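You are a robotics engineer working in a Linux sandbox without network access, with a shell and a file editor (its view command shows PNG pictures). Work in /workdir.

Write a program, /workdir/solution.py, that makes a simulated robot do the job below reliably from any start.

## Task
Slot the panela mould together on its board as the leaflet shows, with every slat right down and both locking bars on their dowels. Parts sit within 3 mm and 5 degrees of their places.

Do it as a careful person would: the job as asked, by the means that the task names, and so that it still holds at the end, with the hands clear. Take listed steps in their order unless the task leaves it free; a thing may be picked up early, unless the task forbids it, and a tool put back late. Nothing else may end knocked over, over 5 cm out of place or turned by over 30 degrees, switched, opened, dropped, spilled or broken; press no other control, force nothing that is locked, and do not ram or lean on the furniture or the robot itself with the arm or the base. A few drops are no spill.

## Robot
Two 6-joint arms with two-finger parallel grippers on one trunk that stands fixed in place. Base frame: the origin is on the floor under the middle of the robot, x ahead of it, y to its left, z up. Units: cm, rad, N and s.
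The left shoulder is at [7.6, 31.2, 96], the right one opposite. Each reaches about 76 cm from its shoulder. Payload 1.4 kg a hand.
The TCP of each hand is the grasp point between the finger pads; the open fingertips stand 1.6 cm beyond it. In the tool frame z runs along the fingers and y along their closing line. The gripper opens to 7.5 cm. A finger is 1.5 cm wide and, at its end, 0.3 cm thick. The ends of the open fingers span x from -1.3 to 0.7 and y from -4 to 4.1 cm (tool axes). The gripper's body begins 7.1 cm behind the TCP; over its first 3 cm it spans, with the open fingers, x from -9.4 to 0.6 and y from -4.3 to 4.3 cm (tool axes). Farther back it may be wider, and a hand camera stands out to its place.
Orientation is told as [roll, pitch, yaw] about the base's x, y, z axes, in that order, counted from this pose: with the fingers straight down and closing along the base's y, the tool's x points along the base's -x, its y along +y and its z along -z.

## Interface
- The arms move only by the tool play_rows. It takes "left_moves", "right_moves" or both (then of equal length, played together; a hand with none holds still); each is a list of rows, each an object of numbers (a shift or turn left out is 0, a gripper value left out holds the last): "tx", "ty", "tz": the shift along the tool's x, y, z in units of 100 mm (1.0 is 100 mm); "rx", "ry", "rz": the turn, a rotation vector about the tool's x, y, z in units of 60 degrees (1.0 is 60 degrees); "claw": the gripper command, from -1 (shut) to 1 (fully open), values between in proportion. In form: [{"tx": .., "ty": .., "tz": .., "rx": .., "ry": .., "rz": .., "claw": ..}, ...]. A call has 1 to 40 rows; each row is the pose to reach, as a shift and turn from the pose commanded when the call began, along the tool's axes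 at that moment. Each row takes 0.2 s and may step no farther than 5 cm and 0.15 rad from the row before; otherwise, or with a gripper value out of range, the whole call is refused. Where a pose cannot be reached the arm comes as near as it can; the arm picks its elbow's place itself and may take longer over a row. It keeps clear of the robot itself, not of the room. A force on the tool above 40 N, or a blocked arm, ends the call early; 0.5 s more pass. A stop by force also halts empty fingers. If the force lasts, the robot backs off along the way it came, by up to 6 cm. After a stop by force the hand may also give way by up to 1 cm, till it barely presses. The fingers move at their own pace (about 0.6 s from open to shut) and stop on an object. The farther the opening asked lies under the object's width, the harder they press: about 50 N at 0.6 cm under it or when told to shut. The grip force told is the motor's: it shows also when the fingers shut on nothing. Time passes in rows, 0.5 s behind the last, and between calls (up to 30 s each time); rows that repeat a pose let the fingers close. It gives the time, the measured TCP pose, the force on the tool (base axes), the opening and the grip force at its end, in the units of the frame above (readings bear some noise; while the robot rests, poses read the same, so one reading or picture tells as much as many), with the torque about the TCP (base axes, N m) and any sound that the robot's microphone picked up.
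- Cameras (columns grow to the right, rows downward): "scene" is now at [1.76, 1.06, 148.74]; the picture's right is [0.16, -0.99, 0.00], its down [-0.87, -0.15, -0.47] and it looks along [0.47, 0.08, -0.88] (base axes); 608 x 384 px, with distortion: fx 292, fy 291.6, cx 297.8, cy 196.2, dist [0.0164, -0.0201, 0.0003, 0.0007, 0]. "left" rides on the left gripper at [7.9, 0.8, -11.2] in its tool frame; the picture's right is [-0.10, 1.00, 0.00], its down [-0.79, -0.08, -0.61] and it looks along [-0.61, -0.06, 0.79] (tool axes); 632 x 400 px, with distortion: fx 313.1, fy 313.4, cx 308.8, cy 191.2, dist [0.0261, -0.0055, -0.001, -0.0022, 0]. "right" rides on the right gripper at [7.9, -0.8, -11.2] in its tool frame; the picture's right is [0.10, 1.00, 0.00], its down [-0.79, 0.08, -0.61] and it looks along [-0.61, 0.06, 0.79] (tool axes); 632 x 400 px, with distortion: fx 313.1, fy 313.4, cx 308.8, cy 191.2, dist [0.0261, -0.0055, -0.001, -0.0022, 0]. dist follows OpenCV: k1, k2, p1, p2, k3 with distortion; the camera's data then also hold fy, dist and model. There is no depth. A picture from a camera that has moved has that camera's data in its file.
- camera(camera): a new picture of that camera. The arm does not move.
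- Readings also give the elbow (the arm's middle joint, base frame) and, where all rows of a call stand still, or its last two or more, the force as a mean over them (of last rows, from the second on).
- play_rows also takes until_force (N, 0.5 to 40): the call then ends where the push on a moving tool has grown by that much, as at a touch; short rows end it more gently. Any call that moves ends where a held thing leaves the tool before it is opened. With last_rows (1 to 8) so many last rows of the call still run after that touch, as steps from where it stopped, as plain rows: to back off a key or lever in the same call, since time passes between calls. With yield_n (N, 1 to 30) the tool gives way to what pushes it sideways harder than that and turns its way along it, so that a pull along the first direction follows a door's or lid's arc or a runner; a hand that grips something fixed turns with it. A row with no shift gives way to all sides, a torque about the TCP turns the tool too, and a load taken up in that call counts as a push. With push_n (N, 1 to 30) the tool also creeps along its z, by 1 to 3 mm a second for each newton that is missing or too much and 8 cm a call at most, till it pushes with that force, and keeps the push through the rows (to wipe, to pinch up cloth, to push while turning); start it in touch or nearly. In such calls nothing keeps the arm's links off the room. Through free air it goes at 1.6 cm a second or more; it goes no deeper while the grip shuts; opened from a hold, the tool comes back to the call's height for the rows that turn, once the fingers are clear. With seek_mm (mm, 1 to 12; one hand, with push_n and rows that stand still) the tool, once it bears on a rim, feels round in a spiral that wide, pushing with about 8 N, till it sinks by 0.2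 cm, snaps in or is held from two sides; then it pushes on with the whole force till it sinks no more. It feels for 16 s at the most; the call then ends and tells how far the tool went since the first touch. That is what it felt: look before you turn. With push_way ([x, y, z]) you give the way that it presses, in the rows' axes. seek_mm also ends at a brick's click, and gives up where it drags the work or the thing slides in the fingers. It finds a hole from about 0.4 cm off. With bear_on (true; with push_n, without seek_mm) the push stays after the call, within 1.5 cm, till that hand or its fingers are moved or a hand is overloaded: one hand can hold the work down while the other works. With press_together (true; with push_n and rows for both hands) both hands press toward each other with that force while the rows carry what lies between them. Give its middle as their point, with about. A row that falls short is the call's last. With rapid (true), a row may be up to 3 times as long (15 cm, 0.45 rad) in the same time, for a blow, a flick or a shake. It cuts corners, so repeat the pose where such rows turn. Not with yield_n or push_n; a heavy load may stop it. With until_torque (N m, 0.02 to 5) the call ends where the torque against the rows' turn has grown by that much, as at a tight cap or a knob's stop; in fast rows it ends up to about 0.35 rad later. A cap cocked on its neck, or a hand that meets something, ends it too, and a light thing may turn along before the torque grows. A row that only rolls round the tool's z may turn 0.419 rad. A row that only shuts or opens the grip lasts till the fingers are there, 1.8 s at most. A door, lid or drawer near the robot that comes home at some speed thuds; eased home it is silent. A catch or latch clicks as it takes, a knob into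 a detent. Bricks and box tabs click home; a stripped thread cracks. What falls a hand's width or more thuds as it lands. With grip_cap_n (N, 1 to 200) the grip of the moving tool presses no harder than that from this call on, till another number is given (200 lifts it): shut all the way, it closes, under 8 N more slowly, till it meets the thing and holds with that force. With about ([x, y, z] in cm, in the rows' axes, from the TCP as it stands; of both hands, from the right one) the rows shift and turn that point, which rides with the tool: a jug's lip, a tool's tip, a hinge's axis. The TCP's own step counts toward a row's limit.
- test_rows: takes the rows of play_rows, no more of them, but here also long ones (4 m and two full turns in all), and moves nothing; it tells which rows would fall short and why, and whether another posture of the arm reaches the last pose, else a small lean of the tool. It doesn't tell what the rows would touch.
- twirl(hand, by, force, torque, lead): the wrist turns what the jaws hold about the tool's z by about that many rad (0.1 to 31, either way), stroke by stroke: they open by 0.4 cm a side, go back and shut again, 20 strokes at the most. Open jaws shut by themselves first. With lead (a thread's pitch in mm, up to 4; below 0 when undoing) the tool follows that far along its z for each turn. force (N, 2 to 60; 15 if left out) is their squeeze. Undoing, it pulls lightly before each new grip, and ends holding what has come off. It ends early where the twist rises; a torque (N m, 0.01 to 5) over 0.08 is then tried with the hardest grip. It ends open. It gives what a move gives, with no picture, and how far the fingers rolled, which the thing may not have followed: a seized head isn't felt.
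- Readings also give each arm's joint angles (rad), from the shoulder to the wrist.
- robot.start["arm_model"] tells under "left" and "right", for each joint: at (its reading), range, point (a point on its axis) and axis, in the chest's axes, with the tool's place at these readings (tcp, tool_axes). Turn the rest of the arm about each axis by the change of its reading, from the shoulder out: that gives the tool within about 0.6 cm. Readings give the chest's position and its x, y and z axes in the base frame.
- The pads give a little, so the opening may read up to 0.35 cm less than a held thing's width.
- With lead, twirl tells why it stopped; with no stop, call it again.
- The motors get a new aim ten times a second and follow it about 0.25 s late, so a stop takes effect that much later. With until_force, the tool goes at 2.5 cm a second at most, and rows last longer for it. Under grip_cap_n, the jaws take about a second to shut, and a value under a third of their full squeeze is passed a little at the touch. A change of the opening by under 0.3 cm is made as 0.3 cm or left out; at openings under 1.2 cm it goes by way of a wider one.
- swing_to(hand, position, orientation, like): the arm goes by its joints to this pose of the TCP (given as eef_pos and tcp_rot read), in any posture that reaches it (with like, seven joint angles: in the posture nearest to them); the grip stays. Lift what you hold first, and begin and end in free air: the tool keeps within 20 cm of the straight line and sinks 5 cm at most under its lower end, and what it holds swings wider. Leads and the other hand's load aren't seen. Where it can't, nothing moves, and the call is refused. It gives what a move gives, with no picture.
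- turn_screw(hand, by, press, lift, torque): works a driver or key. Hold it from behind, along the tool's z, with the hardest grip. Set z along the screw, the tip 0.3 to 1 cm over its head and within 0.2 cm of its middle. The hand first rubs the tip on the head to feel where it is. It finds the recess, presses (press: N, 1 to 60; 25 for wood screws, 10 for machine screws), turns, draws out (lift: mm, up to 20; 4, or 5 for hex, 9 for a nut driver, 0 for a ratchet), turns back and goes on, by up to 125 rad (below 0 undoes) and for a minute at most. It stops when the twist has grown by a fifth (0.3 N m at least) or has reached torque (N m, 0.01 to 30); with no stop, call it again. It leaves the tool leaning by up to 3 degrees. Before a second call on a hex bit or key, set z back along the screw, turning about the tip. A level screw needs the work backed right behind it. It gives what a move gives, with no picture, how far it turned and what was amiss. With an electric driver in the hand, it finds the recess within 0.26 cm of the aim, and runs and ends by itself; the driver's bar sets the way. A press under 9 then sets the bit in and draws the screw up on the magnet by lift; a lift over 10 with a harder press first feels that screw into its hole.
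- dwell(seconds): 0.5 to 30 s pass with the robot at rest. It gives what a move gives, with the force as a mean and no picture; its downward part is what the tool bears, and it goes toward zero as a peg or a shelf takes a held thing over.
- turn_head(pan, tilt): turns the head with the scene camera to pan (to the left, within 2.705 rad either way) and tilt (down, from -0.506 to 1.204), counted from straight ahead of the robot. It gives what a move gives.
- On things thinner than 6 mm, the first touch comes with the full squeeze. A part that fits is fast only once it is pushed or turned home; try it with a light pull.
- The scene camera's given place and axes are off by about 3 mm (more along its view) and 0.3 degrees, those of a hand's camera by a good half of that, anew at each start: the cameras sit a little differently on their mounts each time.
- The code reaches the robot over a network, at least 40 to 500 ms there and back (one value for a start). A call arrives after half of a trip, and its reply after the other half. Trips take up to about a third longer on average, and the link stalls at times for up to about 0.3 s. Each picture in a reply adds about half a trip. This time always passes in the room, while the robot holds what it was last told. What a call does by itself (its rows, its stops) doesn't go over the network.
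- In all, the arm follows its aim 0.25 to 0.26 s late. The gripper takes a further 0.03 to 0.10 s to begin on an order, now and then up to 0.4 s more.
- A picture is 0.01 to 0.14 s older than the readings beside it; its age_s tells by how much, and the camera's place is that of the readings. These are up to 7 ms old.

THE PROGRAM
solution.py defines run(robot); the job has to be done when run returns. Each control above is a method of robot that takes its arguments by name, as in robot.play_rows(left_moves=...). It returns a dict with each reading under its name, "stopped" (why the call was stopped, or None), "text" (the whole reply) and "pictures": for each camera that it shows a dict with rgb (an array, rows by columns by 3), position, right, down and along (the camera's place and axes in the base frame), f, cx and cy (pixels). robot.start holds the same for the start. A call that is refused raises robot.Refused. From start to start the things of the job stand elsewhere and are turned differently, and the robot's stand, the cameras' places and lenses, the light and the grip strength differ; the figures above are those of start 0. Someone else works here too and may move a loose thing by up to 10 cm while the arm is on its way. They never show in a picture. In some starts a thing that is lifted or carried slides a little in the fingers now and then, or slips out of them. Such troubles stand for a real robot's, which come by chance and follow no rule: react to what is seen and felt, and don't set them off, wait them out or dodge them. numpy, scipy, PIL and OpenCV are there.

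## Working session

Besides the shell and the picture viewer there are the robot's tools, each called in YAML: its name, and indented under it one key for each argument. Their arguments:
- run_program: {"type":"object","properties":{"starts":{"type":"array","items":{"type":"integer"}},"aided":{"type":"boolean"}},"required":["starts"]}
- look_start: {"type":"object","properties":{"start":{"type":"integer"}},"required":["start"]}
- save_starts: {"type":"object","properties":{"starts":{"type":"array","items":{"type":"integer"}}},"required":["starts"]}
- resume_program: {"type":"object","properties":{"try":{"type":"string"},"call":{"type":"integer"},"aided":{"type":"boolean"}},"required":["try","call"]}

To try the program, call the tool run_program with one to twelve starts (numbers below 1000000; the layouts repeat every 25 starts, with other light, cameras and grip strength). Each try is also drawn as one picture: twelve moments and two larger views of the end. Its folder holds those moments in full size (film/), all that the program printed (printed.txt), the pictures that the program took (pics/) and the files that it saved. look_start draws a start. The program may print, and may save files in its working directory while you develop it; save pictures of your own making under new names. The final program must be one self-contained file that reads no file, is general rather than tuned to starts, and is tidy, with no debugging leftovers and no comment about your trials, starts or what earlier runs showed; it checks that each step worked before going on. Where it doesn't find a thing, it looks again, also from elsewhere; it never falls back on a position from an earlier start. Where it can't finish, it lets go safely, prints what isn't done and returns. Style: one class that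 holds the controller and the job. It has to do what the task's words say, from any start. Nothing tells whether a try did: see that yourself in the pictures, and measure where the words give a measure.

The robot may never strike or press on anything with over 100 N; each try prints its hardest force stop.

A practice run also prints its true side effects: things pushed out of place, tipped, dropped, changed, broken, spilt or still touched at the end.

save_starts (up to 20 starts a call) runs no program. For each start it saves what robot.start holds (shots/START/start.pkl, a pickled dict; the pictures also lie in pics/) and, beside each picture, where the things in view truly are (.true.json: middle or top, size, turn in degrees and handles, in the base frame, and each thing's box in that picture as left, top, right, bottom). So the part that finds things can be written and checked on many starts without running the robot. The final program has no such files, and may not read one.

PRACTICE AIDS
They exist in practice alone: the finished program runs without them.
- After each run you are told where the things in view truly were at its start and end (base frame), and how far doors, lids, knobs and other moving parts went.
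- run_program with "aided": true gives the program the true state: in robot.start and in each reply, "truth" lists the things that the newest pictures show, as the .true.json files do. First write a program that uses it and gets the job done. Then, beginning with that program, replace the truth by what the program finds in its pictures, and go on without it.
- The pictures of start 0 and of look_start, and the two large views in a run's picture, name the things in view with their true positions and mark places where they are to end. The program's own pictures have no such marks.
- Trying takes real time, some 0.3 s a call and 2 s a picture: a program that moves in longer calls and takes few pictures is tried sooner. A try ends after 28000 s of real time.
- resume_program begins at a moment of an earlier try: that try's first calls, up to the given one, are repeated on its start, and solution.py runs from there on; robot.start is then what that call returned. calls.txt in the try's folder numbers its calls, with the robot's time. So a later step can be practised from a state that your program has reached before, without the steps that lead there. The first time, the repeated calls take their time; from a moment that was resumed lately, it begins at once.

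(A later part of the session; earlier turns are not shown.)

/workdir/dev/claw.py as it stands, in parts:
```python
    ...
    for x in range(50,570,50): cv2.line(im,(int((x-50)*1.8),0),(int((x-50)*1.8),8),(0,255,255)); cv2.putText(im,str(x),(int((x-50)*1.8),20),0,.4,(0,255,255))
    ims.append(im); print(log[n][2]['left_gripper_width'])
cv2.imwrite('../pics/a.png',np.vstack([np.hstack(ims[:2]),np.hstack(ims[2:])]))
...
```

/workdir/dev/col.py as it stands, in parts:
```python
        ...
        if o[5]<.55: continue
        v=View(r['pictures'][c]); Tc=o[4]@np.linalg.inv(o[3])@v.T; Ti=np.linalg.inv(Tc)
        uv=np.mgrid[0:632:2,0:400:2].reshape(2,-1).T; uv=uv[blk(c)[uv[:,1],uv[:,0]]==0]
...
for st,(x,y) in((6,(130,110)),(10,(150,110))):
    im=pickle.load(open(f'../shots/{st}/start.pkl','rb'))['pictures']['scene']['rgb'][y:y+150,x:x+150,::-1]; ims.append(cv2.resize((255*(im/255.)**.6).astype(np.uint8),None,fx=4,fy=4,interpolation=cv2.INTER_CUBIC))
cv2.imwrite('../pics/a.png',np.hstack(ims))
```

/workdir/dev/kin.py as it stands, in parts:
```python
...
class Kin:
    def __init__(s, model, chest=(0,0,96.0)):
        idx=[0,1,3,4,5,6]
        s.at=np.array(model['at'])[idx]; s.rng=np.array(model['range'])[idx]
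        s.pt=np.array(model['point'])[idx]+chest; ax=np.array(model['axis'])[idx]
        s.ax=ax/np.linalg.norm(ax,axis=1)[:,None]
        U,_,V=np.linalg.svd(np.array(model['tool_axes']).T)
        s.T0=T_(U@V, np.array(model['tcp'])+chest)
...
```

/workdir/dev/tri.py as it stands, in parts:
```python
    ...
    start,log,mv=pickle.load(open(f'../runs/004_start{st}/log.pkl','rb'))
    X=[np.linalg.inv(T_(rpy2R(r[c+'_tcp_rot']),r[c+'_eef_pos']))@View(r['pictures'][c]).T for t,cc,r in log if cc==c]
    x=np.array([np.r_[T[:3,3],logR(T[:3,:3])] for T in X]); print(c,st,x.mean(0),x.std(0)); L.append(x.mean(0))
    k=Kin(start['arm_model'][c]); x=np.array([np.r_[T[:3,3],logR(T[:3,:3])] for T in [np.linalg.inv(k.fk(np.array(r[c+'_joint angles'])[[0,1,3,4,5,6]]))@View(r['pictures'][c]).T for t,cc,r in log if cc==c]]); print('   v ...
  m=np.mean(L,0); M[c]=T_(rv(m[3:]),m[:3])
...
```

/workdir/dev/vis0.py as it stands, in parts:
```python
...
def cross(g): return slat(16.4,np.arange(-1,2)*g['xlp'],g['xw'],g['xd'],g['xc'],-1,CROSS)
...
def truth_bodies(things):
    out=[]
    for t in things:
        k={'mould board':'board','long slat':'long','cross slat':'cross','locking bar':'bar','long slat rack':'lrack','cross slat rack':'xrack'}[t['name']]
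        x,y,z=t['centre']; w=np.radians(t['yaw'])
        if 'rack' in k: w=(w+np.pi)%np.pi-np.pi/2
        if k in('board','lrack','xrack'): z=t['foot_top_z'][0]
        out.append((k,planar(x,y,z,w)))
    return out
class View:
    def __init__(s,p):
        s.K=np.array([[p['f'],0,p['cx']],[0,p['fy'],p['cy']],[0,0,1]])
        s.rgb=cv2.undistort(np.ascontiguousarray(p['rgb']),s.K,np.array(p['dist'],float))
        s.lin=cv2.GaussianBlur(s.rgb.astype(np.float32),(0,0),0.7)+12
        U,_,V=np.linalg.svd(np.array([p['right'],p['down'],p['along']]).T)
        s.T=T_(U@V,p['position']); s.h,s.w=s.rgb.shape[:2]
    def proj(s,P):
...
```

View /workdir/pics/a.png

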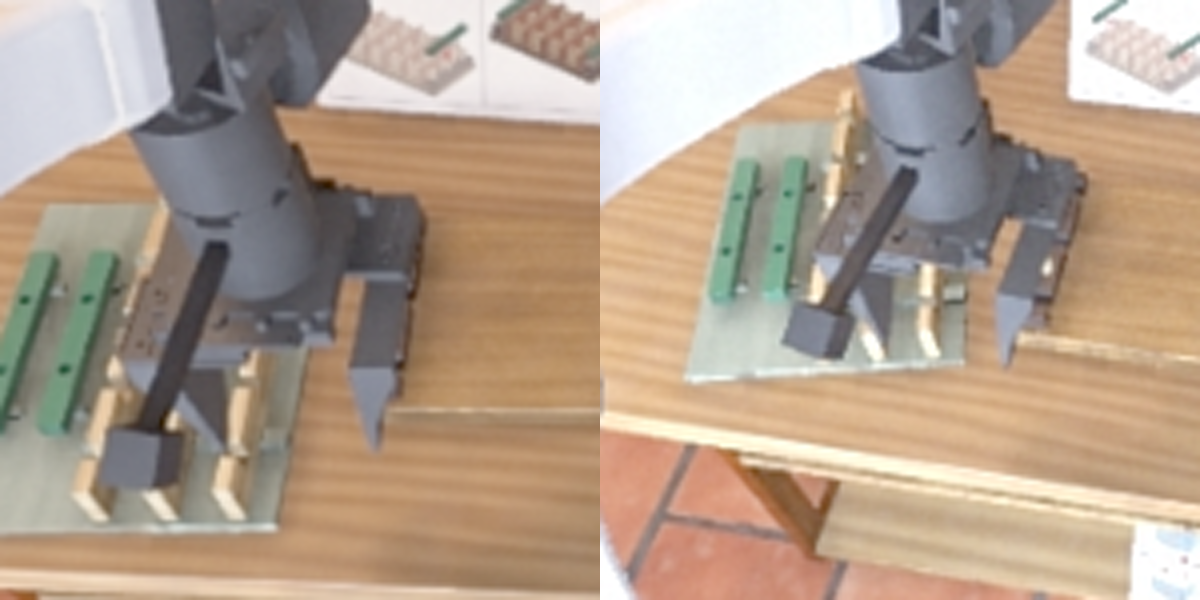

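```bash
cd /workdir/dev; cat > p1_tools.py <<'EOF'
"""Slots the panela mould together: three long slats, five cross slats, two locking bars.

The edges of the parts' shapes are fitted to every picture. One Kalman filter keeps the places of
the parts, how each lies in the fingers, and the errors of the arms' readings. The arms steer a
held part onto its place by that estimate. Lengths are in cm, angles in rad.
"""
from itertools import combinations, product
from types import SimpleNamespace as Record

import cv2
import numpy as np
from numpy.linalg import inv, norm
from scipy.ndimage import gaussian_filter1d
from scipy.spatial import ConvexHull
from scipy.spatial.transform import Rotation

# The mould. Each part's x runs along its length, its z up.
TABLE_HEIGHT = 74.5
PLATE_TOP, COMB_TOP, SLAT_TOP, DOWEL_TOP = 1.8, 3.6, 5.8, 7.9
GROOVE_PITCH, NOTCH_PITCH, RACK_PITCH = 6.2, 5.4, 4.5
NOTCH_WIDTH, CHAMFER = 1.14, 0.2
DOWEL_X, DOWEL_Y = 13.1, 3.1

# Each material's colour on a top face and on a side.
TABLE, PLATE, COMB, DOWEL, PALE, RED, GREEN, HOLE, RACK = range(9)
SHADES = np.log(12.0 + np.array([
    [[146, 99, 64], [146, 99, 64]], [[148, 101, 61], [100, 68, 38]], [[77, 56, 49], [44, 30, 24]],
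    [[185, 155, 118], [195, 168, 131]], [[205, 164, 116], [125, 98, 66]], [[139, 71, 49], [98, 50, 35]],
    [[74, 114, 86], [47, 72, 55]], [[15, 37, 26], [15, 37, 26]], [[88, 87, 74], [66, 69, 63]]]))

# The arms: how far a joint trails its aim through friction, how unevenly, and how it sags.
JOINTS = [0, 1, 3, 4, 5, 6]
ELBOW = 2
PLAY = np.array([4.5, 13.0, 13.0, 8.0, 7.0, 7.5]) / 1000
JITTER = np.array([2.0, 4.0, 5.0, 5.0, 3.5, 3.5]) / 1000
SAG = np.array([0.0, 3.0, -4.0, 1.0, 0.0, 0.0]) / 1000
FULL_OPENING = 7.5
FINGERS_DOWN = np.diag([-1.0, 1.0, -1.0, 1.0])
PAD = np.array([0.25, 0.0, 1.5])
ROW_KEYS = ("tx", "ty", "tz", "rx", "ry", "rz")
ROW_UNITS = np.array([10.0] * 3 + [np.pi / 3] * 3)


# ---------------------------------------------------------------- poses and arm kinematics

def pose(x=0.0, y=0.0, z=0.0, rx=0.0, ry=0.0, rz=0.0):
    """The 4x4 pose of a shift and a rotation vector."""
    matrix = np.eye(4)
    matrix[:3, :3] = cv2.Rodrigues(np.array([rx, ry, rz], float))[0]
    matrix[:3, 3] = x, y, z
    return matrix


def twist(matrix):
    """The six numbers from which pose() makes this matrix."""
    return np.r_[matrix[:3, 3], Rotation.from_matrix(matrix[:3, :3]).as_rotvec()]


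def from_axes(axes, origin):
    matrix = pose(*origin)
    left, _, right = np.linalg.svd(np.transpose(axes))
    matrix[:3, :3] = left @ right
    return matrix


def carry(matrix, points):
    return np.asarray(points, float) @ matrix[:3, :3].T + matrix[:3, 3]


def adjoint(matrix):
    """Takes small motions told in this frame to its parent frame."""
    (x, y, z), turn = matrix[:3, 3], matrix[:3, :3]
    result = np.zeros((6, 6))
    result[:3, :3] = result[3:, 3:] = turn
    result[:3, 3:] = np.array([[0, -z, y], [z, 0, -x], [-y, x, 0]]) @ turn
    return result


def forward(arm, angles):
    """The tool's pose in the shoulder's frame, and the motion that each joint gives it."""
    matrix, screws = np.eye(4), np.zeros((6, 6))
    for j, change in enumerate(angles - arm.zero):
        screws[:, j] = adjoint(matrix) @ arm.screws[j]
        step = pose(0, 0, 0, *arm.screws[j, 3:] * change)
        step[:3, 3] = arm.pivots[j] - step[:3, :3] @ arm.pivots[j]
        matrix = matrix @ step
    return matrix @ arm.zero_tool, screws


def inverse(arm, goal, angles):
    """The joint angles that come nearest to a pose in the shoulder's frame, and the miss."""
    scale = np.array([1, 1, 1, 25, 25, 25])
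    for _ in range(25):
        now, screws = forward(arm, angles)
        back = inv(now)
        error = scale * twist(back @ goal)
        slope = scale[:, None] * (adjoint(back) @ screws)
        free = np.ones(6, bool)
        for _ in range(2):
            step = np.linalg.solve((slope * free).T @ (slope * free) + 0.3 * np.eye(6), (slope * free).T @ error)
            free &= ~((angles <= arm.low) & (step < 0) | (angles >= arm.high) & (step > 0))
        size = np.abs(step).max()
        angles = np.clip(angles + step * min(1.0, 0.4 / (size + 1e-9)), arm.low, arm.high)
        if size < 2e-4:
            break
    return angles, norm(error)


# ---------------------------------------------------------------- shapes, as lists of convex solids

def solid(corners, material):
    corners = np.array(corners, float)
    hull = ConvexHull(corners)
    planes, face = np.unique(hull.equations.round(6) + 0.0, axis=0, return_inverse=True)
    face = face.ravel()
    edges = [(*np.delete(hull.simplices[i], k), face[i], face[j])
             for i, around in enumerate(hull.neighbors) for k, j in enumerate(around) if face[i] < face[j]]
    edges = np.array(edges)
    return Record(corners=corners, planes=planes, material=material,
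                  edges=np.hstack([corners[edges[:, 0]], corners[edges[:, 1]],
                                   planes[edges[:, 2], :3], planes[edges[:, 3], :3]]))


def block(xs, ys, zs, material):
    return solid(list(product(xs, ys, zs)), material)


def peg(x, y, rings, material):
    around = np.arange(12) * np.pi / 6
    return solid([(x + r * np.cos(a), y + r * np.sin(a), z) for z, r in rings for a in around], material)


def teeth(half_length, notches, root, tip):
    """The outlines of the teeth that stand between chamfered notches."""
    shoulder = tip - CHAMFER * np.sign(tip - root)
    sides = [[(-half_length, root), (-half_length, tip)]]
    for middle, side in product(notches, (-1, 1)):
        wall = middle + side * NOTCH_WIDTH / 2
        sides.append([(wall, root), (wall, shoulder), (wall + side * CHAMFER, tip)])
    sides.append([(half_length, root), (half_length, tip)])
    return [first + second for first, second in zip(sides[::2], sides[1::2])]


def slat_shape(half_length, notches, way, material):
    faces, root = (-0.5, 0.5), -0.04 * way
    return [block((-half_length, half_length), faces, (-2 * way, root), material)] + [
        solid([(x, y, z) for x, z in outline for y in faces], material)
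        for outline in teeth(half_length, notches, root, 2 * way)]


def bar_shape():
    holes = [peg(x, 0, [(0.6, 0.46), (0.705, 0.46)], HOLE) for x in (-DOWEL_Y, DOWEL_Y)]
    return [block((-7.8, 7.8), (-0.9, 0.9), (-0.7, 0.7), GREEN)] + holes


def board_shape():
    shape = [block((-15.25, 15.25), (-9, 9), (0, PLATE_TOP), PLATE)]
    stop = [(14.05, PLATE_TOP), (14.05, COMB_TOP - 0.3), (14.35, COMB_TOP), (15.22, COMB_TOP), (15.22, PLATE_TOP)]
    for end in (-1, 1):
        for outline in teeth(8.19, np.arange(-1, 2) * GROOVE_PITCH, PLATE_TOP, COMB_TOP):
            shape.append(solid([(end * x, y, z) for y, z in outline for x in (12.21, 14.01)], COMB))
        shape.append(solid([(end * x, y, z) for x, z in stop for y in (-8.19, 8.19)], COMB))
        shape += [peg(end * DOWEL_X, y, [(COMB_TOP, 0.4), (DOWEL_TOP - 0.25, 0.4), (DOWEL_TOP, 0.27)], DOWEL)
                  for y in (-DOWEL_Y, DOWEL_Y)]
    return shape


def rack_shape(half_length, rib, slats, bars=()):
    shape = [block((-half_length, half_length), (-11.5, 11.5), (0, 0.78), RACK)]
    walls = [slats[0] - 2.5, *(y + side for y in slats for side in (-0.82, 0.82)), slats[-1] + 2.5]
    for end in (-1, 1):
        shape += [block((end * rib - 0.62, end * rib + 0.62), span, (0.78, 1.8), RACK)
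                  for span in zip(walls[::2], walls[1::2])]
        shape += [block((end * 5.0, end * 6.2), (y - 1.5, y + 1.5), (0.78, 1.6), RACK) for y in bars]
    return shape


def hand_outline(opening, side):
    """Convex pieces of a gripper, in its tool frame; side is 1 for the left hand, -1 for the right."""
    levels = [(1.55, -0.3, 0.22), (-1.35, -2.7, 0.75), (-4.8, -5.3, 2.3), (-6.5, -6.6, 2.5)]
    pieces = [list(product((-9.4, 0.5), (-4.3, 4.3), (-12, -7.5))),
              list(product((-3, 0.8), (side * (opening / 2 - 3.7), side * (opening / 2 + 2.4)), (-8, -6.3)))]
    for finger, pair in product((-1, 1), zip(levels, levels[1:])):
        pieces.append([(x, finger * (opening / 2 + y), z)
                       for z, back, thickness in pair for x in (back, 0.85) for y in (0, thickness)])
    return pieces


# ---------------------------------------------------------------- pictures

def prepare(picture):
    """A picture freed of its distortion, with its lens data and a mask of what can't be used."""
    lens = np.array([[picture["f"], 0, picture["cx"]], [0, picture.get("fy", picture["f"]), picture["cy"]], [0, 0, 1]])
    bend = np.array(picture.get("dist", np.zeros(5)), float)
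    rgb = np.ascontiguousarray(picture["rgb"])
    inside = cv2.undistort(np.full(rgb.shape[:2], 255, np.uint8), lens, bend) == 255
    inside[[0, -1]] = inside[:, [0, -1]] = False
    return Record(colour=cv2.GaussianBlur(cv2.undistort(rgb, lens, bend).astype(np.float32), (0, 0), 0.7) + 12,
                  focal=np.diag(lens)[:2], centre=lens[:2, 2],
                  hidden=cv2.dilate((~inside).astype(np.uint8), np.ones((7, 7))))


def camera_pose(picture):
    return from_axes([picture[axis] for axis in ("right", "down", "along")], picture["position"])


def project(view, points):
    return points[..., :2] / np.maximum(points[..., 2:], 0.5) * view.focal + view.centre


def hide(view, points, margin):
    """Masks the outline of these points, which are given in the camera's frame."""
    outline = cv2.convexHull(np.rint(project(view, points)).astype(np.int32))
    cv2.fillConvexPoly(view.hidden, outline, 1)
    cv2.polylines(view.hidden, [outline], True, 1, 2 * margin)


def cast(view, bodies, pixels):
    """The depth, material and face normal that each pixel shows of the bodies (shape, pose)."""
    rays = np.c_[(pixels - view.centre) / view.focal, np.ones(len(pixels))]
    depth, material, normal = np.full(len(rays), np.inf), np.full(len(rays), TABLE), np.zeros((len(rays), 3))
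    for shape, place in bodies:
        for piece in shape:
            corners = carry(place, piece.corners)
            if corners[:, 2].max() < 0.5:
                continue
            near = np.arange(len(rays))
            if corners[:, 2].min() > 0.5:
                spots = project(view, corners)
                near = near[((pixels > spots.min(0) - 1) & (pixels < spots.max(0) + 1)).all(1)]
            normals = piece.planes[:, :3] @ place[:3, :3].T
            slope = rays[near] @ normals.T + 1e-12
            reach = (normals @ place[:3, 3] - piece.planes[:, 3]) / slope
            entry = np.where(slope < 0, reach, -np.inf)
            first, last = entry.max(1), np.where(slope > 0, reach, np.inf).min(1)
            hit = (first > 0) & (first < last) & (first < depth[near])
            depth[near[hit]], material[near[hit]] = first[hit], piece.material
            normal[near[hit]] = normals[entry[hit].argmax(1)]
    return depth, material, normal


def visible_edges(view, bodies, up):
    """Points along the edges that should show, each with the change of colour expected across it."""
    columns = []
    for owner, (shape, place) in enumerate(bodies):
        start, end, first, second = np.split(np.vstack([piece.edges for piece in shape]), 4, axis=1)
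        start, end = carry(place, start), carry(place, end)
        facing = [((normal @ place[:3, :3].T) * start).sum(1) < 0 for normal in (first, second)]
        wanted = (facing[0] != facing[1]) | (facing[0] & ((first * second).sum(1) < 0.8))
        wanted &= np.maximum(start[:, 2], end[:, 2]) > 2
        counts = wanted * np.minimum(norm(project(view, end) - project(view, start), axis=1) / 4 + 0.5, 150).astype(int)
        line = np.repeat(np.arange(len(counts)), counts)
        share = (np.arange(len(line)) - (np.cumsum(counts) - counts)[line] + 0.5) / counts[line]
        run = (end - start)[line]
        columns.append(np.c_[start[line] + share[:, None] * run, run, counts[line], np.full(len(line), owner)])
    table = np.vstack(columns)
    spots = np.clip(np.rint(project(view, table[:, :3])), 0, np.array(view.hidden.shape[::-1]) - 1).astype(int)
    table = table[(table[:, 2] > 2) & (view.hidden[spots[:, 1], spots[:, 0]] == 0)]
    points = table[:, :3]
    pixels = project(view, points)
    along = project(view, points + 1e-4 * table[:, 3:6]) - pixels
    across = along[:, ::-1] * [-1, 1] / norm(along, axis=1, keepdims=True)
    offsets = (0, 0.05, -0.05, 1.5, -1.5)
    depth, material, normal = (found.reshape(len(offsets), len(points), *found.shape[1:]) for found in
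                               cast(view, bodies, np.vstack([pixels + k * across for k in offsets])))
    flat = np.clip(normal @ up, 0, 1)[..., None]
    shade = SHADES[material, 0] * flat + SHADES[material, 1] * (1 - flat)
    change = shade[1] - shade[2]
    crease = material[1] == material[2]
    alone = np.abs(shade[1:3] - shade[3:]).max((0, 2)) < 0.02
    keep = (depth[0] > points[:, 2] - 0.03) & (np.abs(change).max(1) > 0.15)
    change = change - 0.5 * change.mean(1, keepdims=True)
    weight = np.where(crease, 0.4, 1) * np.where(alone, 1, 0.25) / (1 + table[:, 6] / 15)
    return Record(points=points[keep], pixels=pixels[keep], across=across[keep], owner=table[keep, 7].astype(int),
                  change=change[keep] / norm(change[keep], axis=1, keepdims=True), crease=crease[keep],
                  weight=weight[keep])


def sample(image, pixels):
    pixels = pixels.astype(np.float32)
    return cv2.remap(image, pixels[..., 0], pixels[..., 1], cv2.INTER_CUBIC, borderMode=cv2.BORDER_REPLICATE)


def contrast(view, edges, reach, step):
    """How strongly the expected change of colour shows at each offset across each edge point."""
    offsets = np.arange(-reach - 1, reach + 1 + step / 2, step)
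    colours = sample(view.colour, edges.pixels[:, None] + edges.across[:, None] * offsets[:, None])
    colours = np.log(np.maximum(colours, 5)) if reach > 3 else colours / colours.mean(1, keepdims=True)
    gap = round(1 / step)
    strength = np.einsum("noc,nc->no", colours[:, 2 * gap:] - colours[:, :-2 * gap], edges.change) / 2
    return offsets[gap:-gap], strength


def nearest_edges(view, edges, reach):
    """The offset of the best edge near each edge point, and how clearly it shows (0 to 1)."""
    offsets, strength = contrast(view, edges, reach, 0.5)
    inner = strength[:, 1:-1]
    peaks = np.where((inner >= strength[:, :-2]) & (inner > strength[:, 2:]), inner, 0)
    peaks = peaks * np.exp(-0.5 * (offsets[1:-1] / (0.6 * reach)) ** 2)
    best = peaks.argmax(1) + 1
    before, top, after = (strength[np.arange(len(best)), best + k] for k in (-1, 0, 1))
    fraction = np.clip(0.5 * (before - after) / np.minimum(before - 2 * top + after, -1e-9), -0.5, 0.5)
    return offsets[best] + 0.5 * fraction, (peaks.max(1) > 0) * np.clip((top - 0.01) / 0.04, 0, 1)


def search(view, edges, chosen, slope, start, random):
    """The likeliest of many trial corrections, which shift the chosen edge points by slope @ correction."""
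    _, sizes, ways = np.linalg.svd(slope[chosen], full_matrices=False)
    sizes = sizes / np.sqrt(chosen.sum())
    ways, sizes = ways[sizes > 0.4], sizes[sizes > 0.4]
    if not len(sizes) or sizes[0] < 0.8:
        return np.zeros(slope.shape[1])
    reach = int(np.clip(4 * sizes[0], 12, 60))
    strength = np.tanh(np.maximum(contrast(view, edges, reach, 1.0)[1][chosen], 0) / 0.06)
    strength *= np.sqrt(edges.weight[chosen])[:, None]
    shifts, origin, rows = slope[chosen] @ ways.T, ways @ start, np.arange(len(strength))
    trials = np.vstack([np.zeros(len(ways)), random.normal(size=(3000, len(ways))) * random.uniform(0.2, 1.5, (3000, 1))])
    blurs = [blur for blur in (6, 4.5, 3.5, 2.7, 2, 1.5, 1, 0.7) if blur < max(2.5, sizes[0] / 2)]
    for blur in blurs:
        smooth = gaussian_filter1d(strength, blur, axis=1) - gaussian_filter1d(strength, 12, axis=1)
        smooth[:, [0, -1]] = 0
        scores = smooth[rows, np.clip(np.rint(trials @ shifts.T + reach).astype(int), 0, 2 * reach)].sum(1)
        scores = scores * blur - 0.4 * ((trials + origin) ** 2).sum(1)
        trials = trials[np.argsort(-scores)[:int(20 * blur)]]
        spread = np.minimum(0.4, 0.45 * blur / sizes)
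        children = np.repeat(trials, 1200 // len(trials), axis=0)
        trials = np.vstack([trials, children + random.normal(size=children.shape) * spread])
    return trials[0] @ ways


EOF
cat > p2_class.py <<'EOF'
class MouldBuilder:
    """Keeps the estimate of the scene, moves the arms by it and does the job."""

    def __init__(self, robot):
        self.robot = robot
        self.random = np.random.default_rng(0)
        self.state, self.cov = np.zeros(0), np.zeros((0, 0))
        self.arms = {name: self.make_arm(name, side) for name, side in (("left", 1), ("right", -1))}
        self.read(robot.start)
        for arm in self.arms.values():
            arm.mount = inv(self.tool_reading(robot.start, arm)) @ camera_pose(robot.start["pictures"][arm.name])
            arm.aim, arm.looked = arm.angles + SAG, arm.angles
        self.head = self.add_frame(None, np.eye(4), (0.25, 0.25, 0.4, 0.004, 0.004, 0.004))
        self.table = self.add_frame(None, pose(z=TABLE_HEIGHT), (0, 0, 0.5, 0, 0, 0))
        self.things = []
        slots = np.arange(-2, 3) * RACK_PITCH
        self.board = self.add_thing("board", board_shape(), self.table, np.eye(4))
        self.long_rack = self.add_thing("long rack", rack_shape(14.5, 8.1, slots[:3], slots[3:]), self.table, np.eye(4))
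        self.cross_rack = self.add_thing("cross rack", rack_shape(10, 3.1, slots), self.table, np.eye(4))
        long_slat = slat_shape(14, np.arange(-2, 3) * NOTCH_PITCH, 1, PALE)
        cross_slat = slat_shape(8.2, np.arange(-1, 2) * GROOVE_PITCH, -1, RED)
        self.longs = [self.add_thing("long slat", long_slat, self.long_rack, pose(0, y, 2.8)) for y in slots[2::-1]]
        self.crosses = [self.add_thing("cross slat", cross_slat, self.cross_rack, pose(0, y, 2.8)) for y in slots[::-1]]
        self.bars = [self.add_thing("locking bar", bar_shape(), self.long_rack, pose(0, y, 2.3)) for y in slots[3:]]

    # ------------------------------------------------------------ the estimate

    def add_state(self, spread):
        slot = slice(len(self.state), len(self.state) + 6)
        self.state, self.cov = np.pad(self.state, (0, 6)), np.pad(self.cov, (0, 6))
        self.cov[slot, slot] = np.diag(np.square(spread))
        return slot

    def add_frame(self, parent, base, spread, arm=None):
        """A frame at a base pose on its parent (behind an arm's joints, if given), with an unknown error."""
        return Record(parent=parent, base=base, slot=self.add_state(spread), arm=arm)

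    def add_thing(self, name, shape, parent, base):
        thing = self.add_frame(parent, base, (0.05, 0.05, 0.01, 0.003, 0.001, 0.003))
        thing.name, thing.shape, thing.known = name, shape, False
        thing.half = np.abs(np.vstack([piece.corners for piece in shape])).max(0)
        self.things.append(thing)
        return thing

    def make_arm(self, name, side):
        model = self.robot.start["arm_model"][name]
        points, axes = np.array(model["point"])[JOINTS], np.array(model["axis"])[JOINTS]
        axes /= norm(axes, axis=1, keepdims=True)
        low, high = np.array(model["range"])[JOINTS].T + [[0.04], [-0.04]]
        low[ELBOW] = 0.5
        pivots = points - points[0]
        arm = Record(name=name, side=side, zero=np.array(model["at"])[JOINTS], low=low, high=high, pivots=pivots,
                     screws=np.c_[np.cross(pivots, axes), axes], held=None, claw=1.0, synced=False,
                     zero_tool=from_axes(model["tool_axes"], model["tcp"] - points[0]),
                     slot=self.add_state((0.008, 0.015, 0.02, 0.03, 0.035, 0.04)))
        chest = from_axes(self.robot.start["chest axes"], self.robot.start["chest position"])
        arm.shoulder = self.add_frame(None, chest @ pose(*points[0]), (0.4, 0.4, 0.5, 0.005, 0.012, 0.005))
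        arm.tool = self.add_frame(arm.shoulder, np.eye(4), (0.2, 0.2, 0.2, 0.006, 0.006, 0.006), arm)
        return arm

    def local(self, frame):
        return frame.base @ pose(*self.state[frame.slot])

    def locate(self, frame):
        """A frame's pose in the room, and how that pose moves with the state."""
        if frame is None:
            return np.eye(4), np.zeros((6, len(self.state)))
        place, slope = self.locate(frame.parent)
        if frame.arm:
            reach, screws = forward(frame.arm, frame.arm.angles + self.state[frame.arm.slot])
            slope[:, frame.arm.slot] += adjoint(place) @ screws
            place = place @ reach
        place = place @ self.local(frame)
        slope[:, frame.slot] += adjoint(place)
        return place, slope

    def where(self, frame):
        return self.locate(frame)[0]

    def doubt(self, frame, spread):
        self.cov[frame.slot, frame.slot] += np.diag(np.square(spread))

    def attach(self, thing, parent, spread, local=None):
        """Lets a thing ride on another frame from now on, where it is or at a given local pose."""
        thing.base = inv(self.where(parent)) @ self.where(thing) if local is None else local
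        thing.parent, thing.known = parent, True
        self.state[thing.slot] = self.cov[thing.slot] = self.cov[:, thing.slot] = 0
        self.doubt(thing, spread)

    def picture(self, arm=None):
        """A new picture from a hand's camera, or from the head's."""
        name = arm.name if arm else "scene"
        picture = self.robot.camera(camera=name)["pictures"][name]
        view = prepare(picture)
        view.arm = arm
        if arm:
            view.frame, view.mount = arm.tool, arm.mount
            for piece in hand_outline(arm.opening, arm.side):
                hide(view, carry(inv(arm.mount), piece), 5)
            moved = min(1.0, norm(arm.angles - arm.looked) / 0.5) ** 0.5
            self.doubt(arm.tool, (0.2 + moved) * np.array([0.1] * 3 + [0.0035] * 3))
            arm.looked = arm.angles
        else:
            view.frame, view.mount = self.head, np.eye(4)
            self.head.base = camera_pose(picture)
        return view

    def edges(self, view, things):
        """The edge points of these things, with how each shifts across its edge with the state."""
        camera, camera_slope = self.locate(view.frame)
        camera = camera @ view.mount
        back = inv(camera)
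        located = [self.locate(thing) for thing in things]
        edges = visible_edges(view, [(t.shape, back @ place) for t, (place, _) in zip(things, located)], back[:3, 2])
        gain = edges.across * view.focal / edges.points[:, 2:]
        gain = np.c_[gain, -(gain * edges.points[:, :2]).sum(1) / edges.points[:, 2]]
        gain = np.c_[gain, np.cross(edges.points, gain)] @ adjoint(back)
        edges.slope = np.zeros((len(gain), len(self.state)))
        for owner, (_, slope) in enumerate(located):
            edges.slope[edges.owner == owner] = gain[edges.owner == owner] @ (slope - camera_slope)
        return edges

    def fit(self, view):
        """Corrects the estimate by a picture; each thing is told how many of its edges were found."""
        things = [thing for thing in self.things if thing.known]
        for thing in self.things:
            thing.match, thing.shown = 0.0, 0.0
        root = np.linalg.cholesky(self.cov + 1e-10 * np.eye(len(self.state)))
        prior, change = self.state, np.zeros(len(self.state))
        held = np.array([thing.parent.arm is not None for thing in things])
        for group in (~held, held, ~held):
            edges = self.edges(view, things) if group.any() else None
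            if edges and (chosen := group[edges.owner]).sum() > 20:
                change = change + search(view, edges, chosen, edges.slope @ root, change, self.random)
                self.state = prior + root @ change
        for reach in (4, 3, 2.5):
            edges = self.edges(view, things)
            if len(edges.owner) < 20:
                return
            offsets, clear = nearest_edges(view, edges, reach)
            slope, step = edges.slope @ root, np.zeros(len(change))
            for _ in range(5):
                misses = offsets - slope @ step
                weights = 1.5 * edges.weight * clear / (1 + (misses / (reach / 4)) ** 2)
                information = np.eye(len(step)) + slope.T @ (slope * weights[:, None])
                step = np.linalg.solve(information, slope.T @ (weights * offsets) - change)
            change = change + step
            self.state = prior + root @ change
        self.cov = root @ np.linalg.solve(information, root.T)
        found = edges.weight * np.minimum(1, 2 * clear) * (np.abs(misses) < 1.1)
        for owner, thing in enumerate(things):
            thing.shown = edges.weight[edges.owner == owner].sum()
            thing.match = found[edges.owner == owner].sum() / (thing.shown + 1e-9)

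    def family(self, thing):
        return [thing] + [other for other in self.things if other.parent is thing]

    def scan(self, view, thing, yaws, zones):
        """The poses on the table at which a thing, with what stands on it, best suits a picture."""
        camera = self.where(view.frame) @ view.mount
        back, image = inv(camera), np.log(cv2.GaussianBlur(view.colour, (0, 0), 0.7))
        shifts = np.array(list(product(np.arange(-16, 16.1, 0.6), np.arange(-15, 15.1, 0.6), [0.0])))
        found = []
        for (x, y), yaw in product(zones, yaws):
            place = self.where(self.table) @ pose(x, y, rz=yaw)
            bodies = [(t.shape, back @ place @ inv(self.where(thing)) @ self.where(t)) for t in self.family(thing)]
            edges = visible_edges(view, bodies, back[:3, 2])
            use = np.flatnonzero(~edges.crease)
            if len(use) < 20:
                continue
            use = use[np.linspace(0, len(use) - 1, 150).astype(int)]
            pixels = project(view, edges.points[use, None] + shifts @ back[:3, :3].T)
            across = 1.2 * edges.across[use, None]
            change = np.einsum("nsc,nc->ns", sample(image, pixels + across) - sample(image, pixels - across), edges.change[use])
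            scores = np.tanh(change / 0.15).mean(0)
            found.append((scores.max(), pose(*shifts[scores.argmax()]) @ pose(x, y, rz=yaw)))
        return [place for _, place in sorted(found, key=lambda item: -item[0])]

    def find(self, view, thing, yaw):
        """Looks for the board or a rack all over the table; tells whether it was found."""
        zones = [(55, y) for y in (-25, 5, 35)]
        family, results = self.family(thing), []
        state, cov = self.state.copy(), self.cov.copy()
        for place in self.scan(view, thing, yaw + np.radians(np.arange(-32, 33, 4)), zones)[:3]:
            self.state, self.cov = state.copy(), cov.copy()
            self.attach(thing, self.table, (0.6, 0.6, 0.01, 0.001, 0.001, 0.04), place)
            for member in family:
                member.known = True
            self.fit(view)
            match = sum(t.match * t.shown for t in family) / (sum(t.shown for t in family) + 1e-9)
            results.append((match, place, self.state, self.cov))
        match, thing.base, self.state, self.cov = max(results, key=lambda result: result[0])
        self.doubt(thing, (0.1, 0.1, 0, 0, 0, 0.005))
        return match

    def look(self, arm):
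        self.doubt(self.board, (0.02, 0.02, 0, 0, 0, 0.001))
        if arm.held:
            self.doubt(arm.held, (0.02, 0.02, 0.02, 0.003, 0.003, 0.002))
        self.fit(self.picture(arm))

    # ------------------------------------------------------------ moving

    @staticmethod
    def tool_reading(reply, arm):
        turn = Rotation.from_euler("xyz", reply[arm.name + "_tcp_rot"]).as_rotvec()
        return pose(*reply[arm.name + "_eef_pos"], *turn) @ FINGERS_DOWN

    def read(self, reply):
        for arm in self.arms.values():
            angles = np.array(reply[arm.name + "_joint angles"])[JOINTS]
            refined, miss = inverse(arm, inv(arm.shoulder.base) @ self.tool_reading(reply, arm), angles)
            arm.angles = refined if miss < 0.05 else angles
            arm.opening = reply[arm.name + "_gripper_width"]

    def solve(self, arm, tool, start=None):
        """The joint readings at which the tool truly has this pose, and by how much they miss it."""
        offsets = self.state[arm.slot]
        goal = inv(self.where(arm.shoulder)) @ tool @ inv(self.local(arm.tool))
        angles, miss = inverse(arm, goal, (arm.angles if start is None else start) + offsets)
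        return angles - offsets, miss

    def play(self, arm, aims):
        """Sends the arm through these joint aims, one to a row."""
        for first in range(0, len(aims), 40):
            back = inv(forward(arm, arm.aim)[0])
            rows = [dict(zip(ROW_KEYS, map(float, twist(back @ forward(arm, aim)[0]) / ROW_UNITS)), claw=arm.claw)
                    for aim in aims[first:first + 40]]
            reply = self.robot.play_rows(**{arm.name + "_moves": rows})
            self.read(reply)
            arm.aim = aims[first:first + 40][-1]
            if reply["stopped"]:
                arm.aim, arm.synced = arm.angles + SAG, False
                return False
        return True

    def sync(self, arm):
        """Commands the pose that the arm is believed to be told, so that belief and command agree."""
        told = arm.shoulder.base @ forward(arm, arm.aim)[0]
        turn = Rotation.from_matrix((told @ FINGERS_DOWN)[:3, :3]).as_euler("xyz")
        self.read(self.robot.swing_to(hand=arm.name, position=told[:3, 3].tolist(), orientation=turn.tolist()))
        arm.synced = True

    def move(self, arm, tool, pace=1.5, arch=0.0):
        """Takes the tool to a pose along a line, or over an arch; the aims lead the joints by their friction."""
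        start = self.where(arm.tool)
        shift, turn = tool[:3, 3] - start[:3, 3], twist(inv(start) @ tool)[3:]
        count = int(np.ceil(1.5 * max(norm(shift) / pace, norm(turn) / 0.08, 0.1)))
        aims, aim, angles, anchor = [], arm.aim, arm.angles, arm.angles
        for share in (1 - np.cos(np.pi * np.arange(1, count + 1) / count)) / 2:
            way = pose(*shift * share + [0, 0, arch * np.sin(np.pi * share)]) @ start @ pose(0, 0, 0, *turn * share)
            angles = self.solve(arm, way, angles)[0]
            moving = np.abs(angles - anchor) > 0.002
            aim = np.where(moving, angles + SAG + PLAY * np.sign(angles - anchor), aim)
            anchor = np.where(moving, angles, anchor)
            aims.append(aim)
        return self.play(arm, aims)

    def deviation(self, arm, focus, goal):
        return twist(inv(self.where(arm.tool) @ focus) @ goal)

    def nudge(self, arm, focus, goal, weights):
        """One small step of a frame on the tool toward a goal, by those joints that promise the least error."""
        tool, slope = self.locate(arm.tool)
        error = weights * self.deviation(arm, focus, goal)
        slope = weights[:, None] * (adjoint(inv(tool @ focus)) @ slope[:, arm.slot])
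        options = []
        for joints in (list(c) for size in range(1, 7) for c in combinations(range(6), size)):
            part, step = slope[:, joints], np.zeros(6)
            step[joints] = np.linalg.solve(part.T @ part + 3 * np.eye(len(joints)), part.T @ error)
            options.append((norm(error - slope @ step) ** 2 + 0.5 * norm(part * JITTER[joints]) ** 2, step))
        step = np.clip(min(options, key=lambda option: option[0])[1], -0.05, 0.05)
        way = np.sign(step)
        lead = np.clip(way * (arm.aim - arm.angles - SAG), 0.8 * PLAY, 2 * PLAY)
        return self.play(arm, [np.where(way != 0, arm.angles + SAG + step + way * lead, arm.aim)])

    def settle(self, arm, focus, goal, weights, tolerance, tries=12):
        for _ in range(tries):
            if norm(weights * self.deviation(arm, focus, goal)) < tolerance:
                return True
            if not self.nudge(arm, focus, goal, weights):
                break
        return False

    def set_fingers(self, arm, opening):
        arm.claw = 2 * opening / FULL_OPENING - 1
        self.play(arm, [arm.aim] * 4)

    def rise(self, arm, height):
        tool = self.where(arm.tool)
        return tool[2, 3] > height - 0.5 or self.move(arm, pose(z=height - tool[2, 3]) @ tool, 1.0)

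    def travel(self, arm, tool):
        if not arm.synced:
            self.sync(arm)
        distance = norm(tool[:3, 3] - self.where(arm.tool)[:3, 3])
        return self.move(arm, tool, 3.0, min(2.5, distance / 8))

    def park(self, arm):
        self.travel(arm, pose(27, 46 * arm.side, 97) @ FINGERS_DOWN)

    # ------------------------------------------------------------ planning

    def grips(self, part):
        """The ways to hold a part: the tool's pose in the part's frame, and the fingers' openings."""
        if part.name == "long slat":
            spots, depth, quarter, width, opening = (-2.7, 2.7), 1.4, np.pi / 2, NOTCH_PITCH - NOTCH_WIDTH, 4.95
        elif part.name == "cross slat":
            spots, depth, quarter, width, opening = (-3.2,), 1.5, 0.0, 1.0, 2.4
        else:
            spots, depth, quarter, width, opening = (0.0, -2.0), 1.0, 0.0, 1.8, 3.2
        for spot, flip, lean in product(spots, (0, np.pi), np.radians(np.arange(10, 46, 5))):
            point = pose(rz=flip) @ pose(spot, 0, part.half[2] - depth)
            tool = point @ pose(rz=quarter) @ pose(ry=-lean) @ FINGERS_DOWN @ pose(*-PAD)
            yield Record(point=point, tool=tool, width=width, opening=opening,
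                         cost=abs(lean - 0.35) * 3 + (spot - spots[0]) * (quarter == 0) * -0.2)

    def clearance(self, arm, tool, part):
        """How near the hand's body and camera come to the table and the other things."""
        probes = carry(tool, [arm.mount[:3, 3] - 1.5 * arm.mount[:3, 2], *product((0.8, -9.4), (-5, 0, 5), [-7])])
        radii = np.array([2.4] + [0.3] * 6)
        gap = probes[:, 2] - self.where(self.table)[2, 3]
        for thing in self.things:
            if thing.known and thing is not part:
                inside = carry(inv(self.where(thing)), probes)
                for piece in thing.shape:
                    gap = np.minimum(gap, (inside @ piece.planes[:, :3].T + piece.planes[:, 3]).max(1))
        return (gap - radii).min()

    def strain(self, arm, part, place, grip):
        """A cost for holding a part at this place by this grip; infinite where the arm can't do it."""
        tool = place @ grip.tool
        angles, miss = self.solve(arm, tool, arm.zero)
        if miss > 0.1 or angles[ELBOW] < 0.65 or np.minimum(angles - arm.low, arm.high - angles).min() < 0.06:
            return np.inf
        miss = self.solve(arm, self.above(part, place) @ grip.tool, angles)[1]
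        gap = self.clearance(arm, tool, part)
        if miss > 1.0 or gap < 0.5:
            return np.inf
        return 10 * max(0.0, 1.05 - angles[ELBOW]) ** 2 + 2 * miss + max(0.0, 1.5 - gap)

    def above(self, part, place):
        """The pose straight over a place at which the part clears everything on the table."""
        return pose(z=self.where(self.table)[2, 3] + DOWEL_TOP + 1.8 + part.half[2] - place[2, 3]) @ place

    def plan(self, part, place, seat):
        """The best way for one arm to take a part from a place to a seat on the board, or None."""
        plans = []
        for arm, grip in product(self.arms.values(), self.grips(part)):
            first = self.strain(arm, part, place, grip)
            for turned in (seat, seat @ pose(rz=np.pi)) if np.isfinite(first) else ():
                cost = grip.cost + first + self.strain(arm, part, self.where(self.board) @ turned, grip)
                plans.append(Record(arm=arm, grip=grip, seat=turned, cost=cost))
        return min((plan for plan in plans if np.isfinite(plan.cost)), key=lambda plan: plan.cost, default=None)

    # ------------------------------------------------------------ the job

    def pick(self, part, arm, grip):
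        focus = inv(grip.tool) @ grip.point
        weights = np.array([1, 1, 0.7, 5, 5, 5])
        arm.claw = 2 * grip.opening / FULL_OPENING - 1
        self.travel(arm, pose(z=7) @ self.where(part) @ grip.tool)
        self.doubt(part, (0.1, 0.1, 0.02, 0.01, 0.003, 0.005))
        self.look(arm)
        self.move(arm, pose(z=2.5) @ self.where(part) @ grip.tool)
        self.look(arm)
        for height in (2.0, 1.4, 0.7, 0):
            self.settle(arm, focus, pose(z=height) @ self.where(part) @ grip.point, weights, 0.18, 5)
        self.set_fingers(arm, 0)
        self.attach(part, arm.tool, (0.15, 0.15, 0.1, 0.03, 0.03, 0.03))
        arm.held = part
        self.look(arm)
        tool = self.where(arm.tool)
        self.move(arm, self.above(part, self.where(part)) @ inv(self.where(part)) @ tool, 1.0)
        self.doubt(part, (0.1, 0.1, 0.1, 0.02, 0.02, 0.02))
        self.look(arm)
        return abs(arm.opening - grip.width) < 0.5

    def place(self, part, arm, grip, seat):
        entry = {"long slat": COMB_TOP - PLATE_TOP, "cross slat": 2.0, "locking bar": DOWEL_TOP - SLAT_TOP}[part.name]
        span = {"long slat": 13, "cross slat": 6.2, "locking bar": 3.1}[part.name]
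        weights = np.array([1, 1, 0.5, 4, max(4, span / 2), max(4, span)])
        bottom = pose(z=-part.half[2])

        def goal(height):
            return pose(z=height) @ self.where(self.board) @ seat

        def steer(height, tolerance, tries):
            return self.settle(arm, self.local(part) @ bottom, goal(height) @ bottom, weights, tolerance, tries)

        self.travel(arm, self.above(part, goal(0)) @ inv(self.local(part)))
        self.doubt(part, (0.1, 0.1, 0.1, 0.02, 0.02, 0.02))
        self.look(arm)
        if part.name == "cross slat":
            self.move(arm, goal(4.6) @ inv(self.local(part)), 1.0)
            self.look(arm)
            steer(4.4, 0.15, 8)
        if goal(entry + 0.8)[2, 3] < self.where(part)[2, 3]:
            self.move(arm, goal(entry + 0.8) @ inv(self.local(part)), 1.0)
        steer(entry + 0.6, 0.2, 6)
        for _ in range(4):
            self.look(arm)
            if steer(entry + 0.3, 0.12, 1):
                break
            steer(entry + 0.3, 0.1, 10)
        for height in (entry, entry - 0.3, entry - 0.6):
            steer(height, 0.12, 2)
        self.move(arm, goal(-0.8) @ inv(self.local(part)), 0.6)
        self.doubt(part, (0.1, 0.1, 0.1, 0.02, 0.02, 0.02))
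        self.doubt(self.board, (0.1, 0.1, 0, 0, 0, 0.005))
        self.doubt(arm.tool, (0.1, 0.1, 0.1, 0.004, 0.004, 0.004))
        self.look(arm)
        self.note("pressed", part, seat)
        self.play(arm, [arm.angles + SAG])
        self.set_fingers(arm, grip.opening)
        self.attach(part, self.board, (0.1, 0.1, 0.1, 0.02, 0.01, 0.01))
        arm.held = None
        self.move(arm, pose(z=6) @ self.where(arm.tool), 1.0)
        self.look(arm)
        self.note("released", part, seat)
        self.rise(arm, TABLE_HEIGHT + 12)

    def note(self, *args):
        pass

    def bring(self, part, plan):
        for other in self.arms.values():
            if other is not plan.arm and self.where(other.tool)[0, 3] > 35:
                self.park(other)
        if self.pick(part, plan.arm, plan.grip):
            self.place(part, plan.arm, plan.grip, plan.seat)

    def run(self):
        for arm in self.arms.values():
            self.park(arm)
        self.read(self.robot.turn_head(pan=0.15, tilt=1.0))
        view = self.picture()
        for thing, yaw in ((self.long_rack, 0), (self.cross_rack, 0), (self.board, -np.pi / 2)):
            self.note("find", thing, self.find(view, thing, yaw))
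        for arm, rack in ((self.arms["right"], self.cross_rack), (self.arms["left"], self.long_rack)):
            arm.claw = -0.6
            self.travel(arm, pose(*self.where(rack)[:3, 3] + [-5, 0, 16], ry=-0.25) @ FINGERS_DOWN)
            self.look(arm)
        level = PLATE_TOP + 2
        seats = [pose(0, k * GROOVE_PITCH, level) for k in (1, 0, -1)]
        for part, seat in zip(self.longs, seats):
            self.bring(part, self.plan(part, self.where(part), seat))
        seats = [pose(k * NOTCH_PITCH, 0, level, rz=np.pi / 2) for k in range(-2, 3)]
        for number, (part, seat) in enumerate(zip(self.crosses, seats)):
            plan = self.plan(part, self.where(part), seat)
            if plan is None:
                routes = []
                for stop in seats[number + 1:]:
                    first = self.plan(part, self.where(part), stop)
                    second = first and self.plan(part, self.where(self.board) @ stop, seat)
                    if second:
                        routes.append((first.cost + second.cost, first))
                self.bring(part, min(routes, key=lambda route: route[0])[1])
                plan = self.plan(part, self.where(part), seat)
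            self.bring(part, plan)
        for part, end in zip(self.bars, (1, -1)):
            self.bring(part, self.plan(part, self.where(part), pose(end * DOWEL_X, 0, SLAT_TOP + 0.7, rz=np.pi / 2)))
        for arm in self.arms.values():
            self.park(arm)


def run(robot):
    MouldBuilder(robot).run()
EOF
cat > off_scene.py <<'EOF'
import sys,pickle,json,time
exec(open('p1_tools.py').read()+open('p2_class.py').read())
np.set_printoptions(precision=2,suppress=True,linewidth=200)
class Fake:
    def __init__(s,st): s.start=pickle.load(open(f'../shots/{st}/start.pkl','rb'))
    def camera(s,camera): return s.start
for st in map(int,sys.argv[1:]):
    b=MouldBuilder(Fake(st)); v=b.picture(); tr={t['name']:t for t in json.load(open(f'../shots/{st}/pics/000_scene.true.json'))['things']}; t0=time.time(); print(st,end=' ')
    ms=[b.find(v,th,yaw) for th,yaw in((b.long_rack,0),(b.cross_rack,0),(b.board,-np.pi/2))]
    for m,(th,yaw,n) in zip(ms,((b.long_rack,90,'long slat rack'),(b.cross_rack,90,'cross slat rack'),(b.board,0,'mould board'))):
        w=twist(b.where(th)); print(round(m,2),np.r_[w[:2]-tr[n]['centre'][:2],np.degrees(w[5])-tr[n]['yaw']-yaw],end=' | ')
    print(round(w[2],2),round(time.time()-t0,1))
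    if '-p' in sys.argv or st==0:
        for th,k in((b.longs[0],1),(b.longs[1],0),(b.longs[2],-1)):
            t0=time.time(); p=b.plan(th,b.where(th),pose(0,k*6.2,3.8)); print(p and (p.arm.name,p.cost,twist(p.grip.tool@FINGERS_DOWN)),time.time()-t0)
EOF
python3 off_scene.py 0 1 2 3 4 5 6 7 8
```

```text
0 0.76 [ 0.35  0.23 -0.33] | 0.88 [0.53 0.19 0.6 ] | 0.7 [1.93 0.21 0.7 ] | 74.68 6.8
('left', np.float64(0.6029415664662515), array([-2.7 , -0.53,  2.02,  0.41, -0.41,  1.53])) 0.32298874855041504
('left', np.float64(0.00478283558552535), array([-2.7 , -0.28,  2.1 ,  0.27, -0.27,  1.55])) 0.3268697261810303
('left', np.float64(0.003845263642912602), array([-2.7 , -0.28,  2.1 ,  0.27, -0.27,  1.55])) 0.32874155044555664
1 0.72 [-0.46  0.64  0.45] | 0.87 [-0.58  0.59  0.51] | 0.82 [-0.76  0.54  0.62] | 74.4 6.8
2 0.74 [-0.35 -0.39 -0.2 ] | 0.83 [-0.45 -0.31 -0.39] | 0.71 [ 0.94 -0.41  0.59] | 74.52 6.9
3 0.68 [-0.3   0.04  0.03] | 0.87 [-0.18  0.05  0.09] | 0.81 [-0.51 -0.03  0.73] | 74.39 6.7
4 0.74 [-0.55  0.25 -0.11] | 0.89 [-1.07  0.38 -0.33] | 0.87 [-0.97  0.23  0.02] | 74.44 7.5
5 0.77 [ 0.36 -0.32 -0.52] | 0.9 [ 0.1  -0.24  0.  ] | 0.68 [ 1.81 -0.17  0.96] | 74.46 7.4
6 0.51 [-0.45  0.46 -0.54] | 0.85 [-0.77  0.54  0.04] | 0.6 [1.13 0.48 0.7 ] | 74.62 7.2
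7 0.78 [0.37 0.57 0.26] | 0.85 [0.23 0.62 0.42] | 0.68 [1.89 0.56 0.23] | 74.44 7.2
8 0.7 [-0.4   0.66  0.82] | 0.88 [-0.14  0.5  -0.19] | 0.75 [-0.53  0.54  0.52] | 74.29 7.0
```

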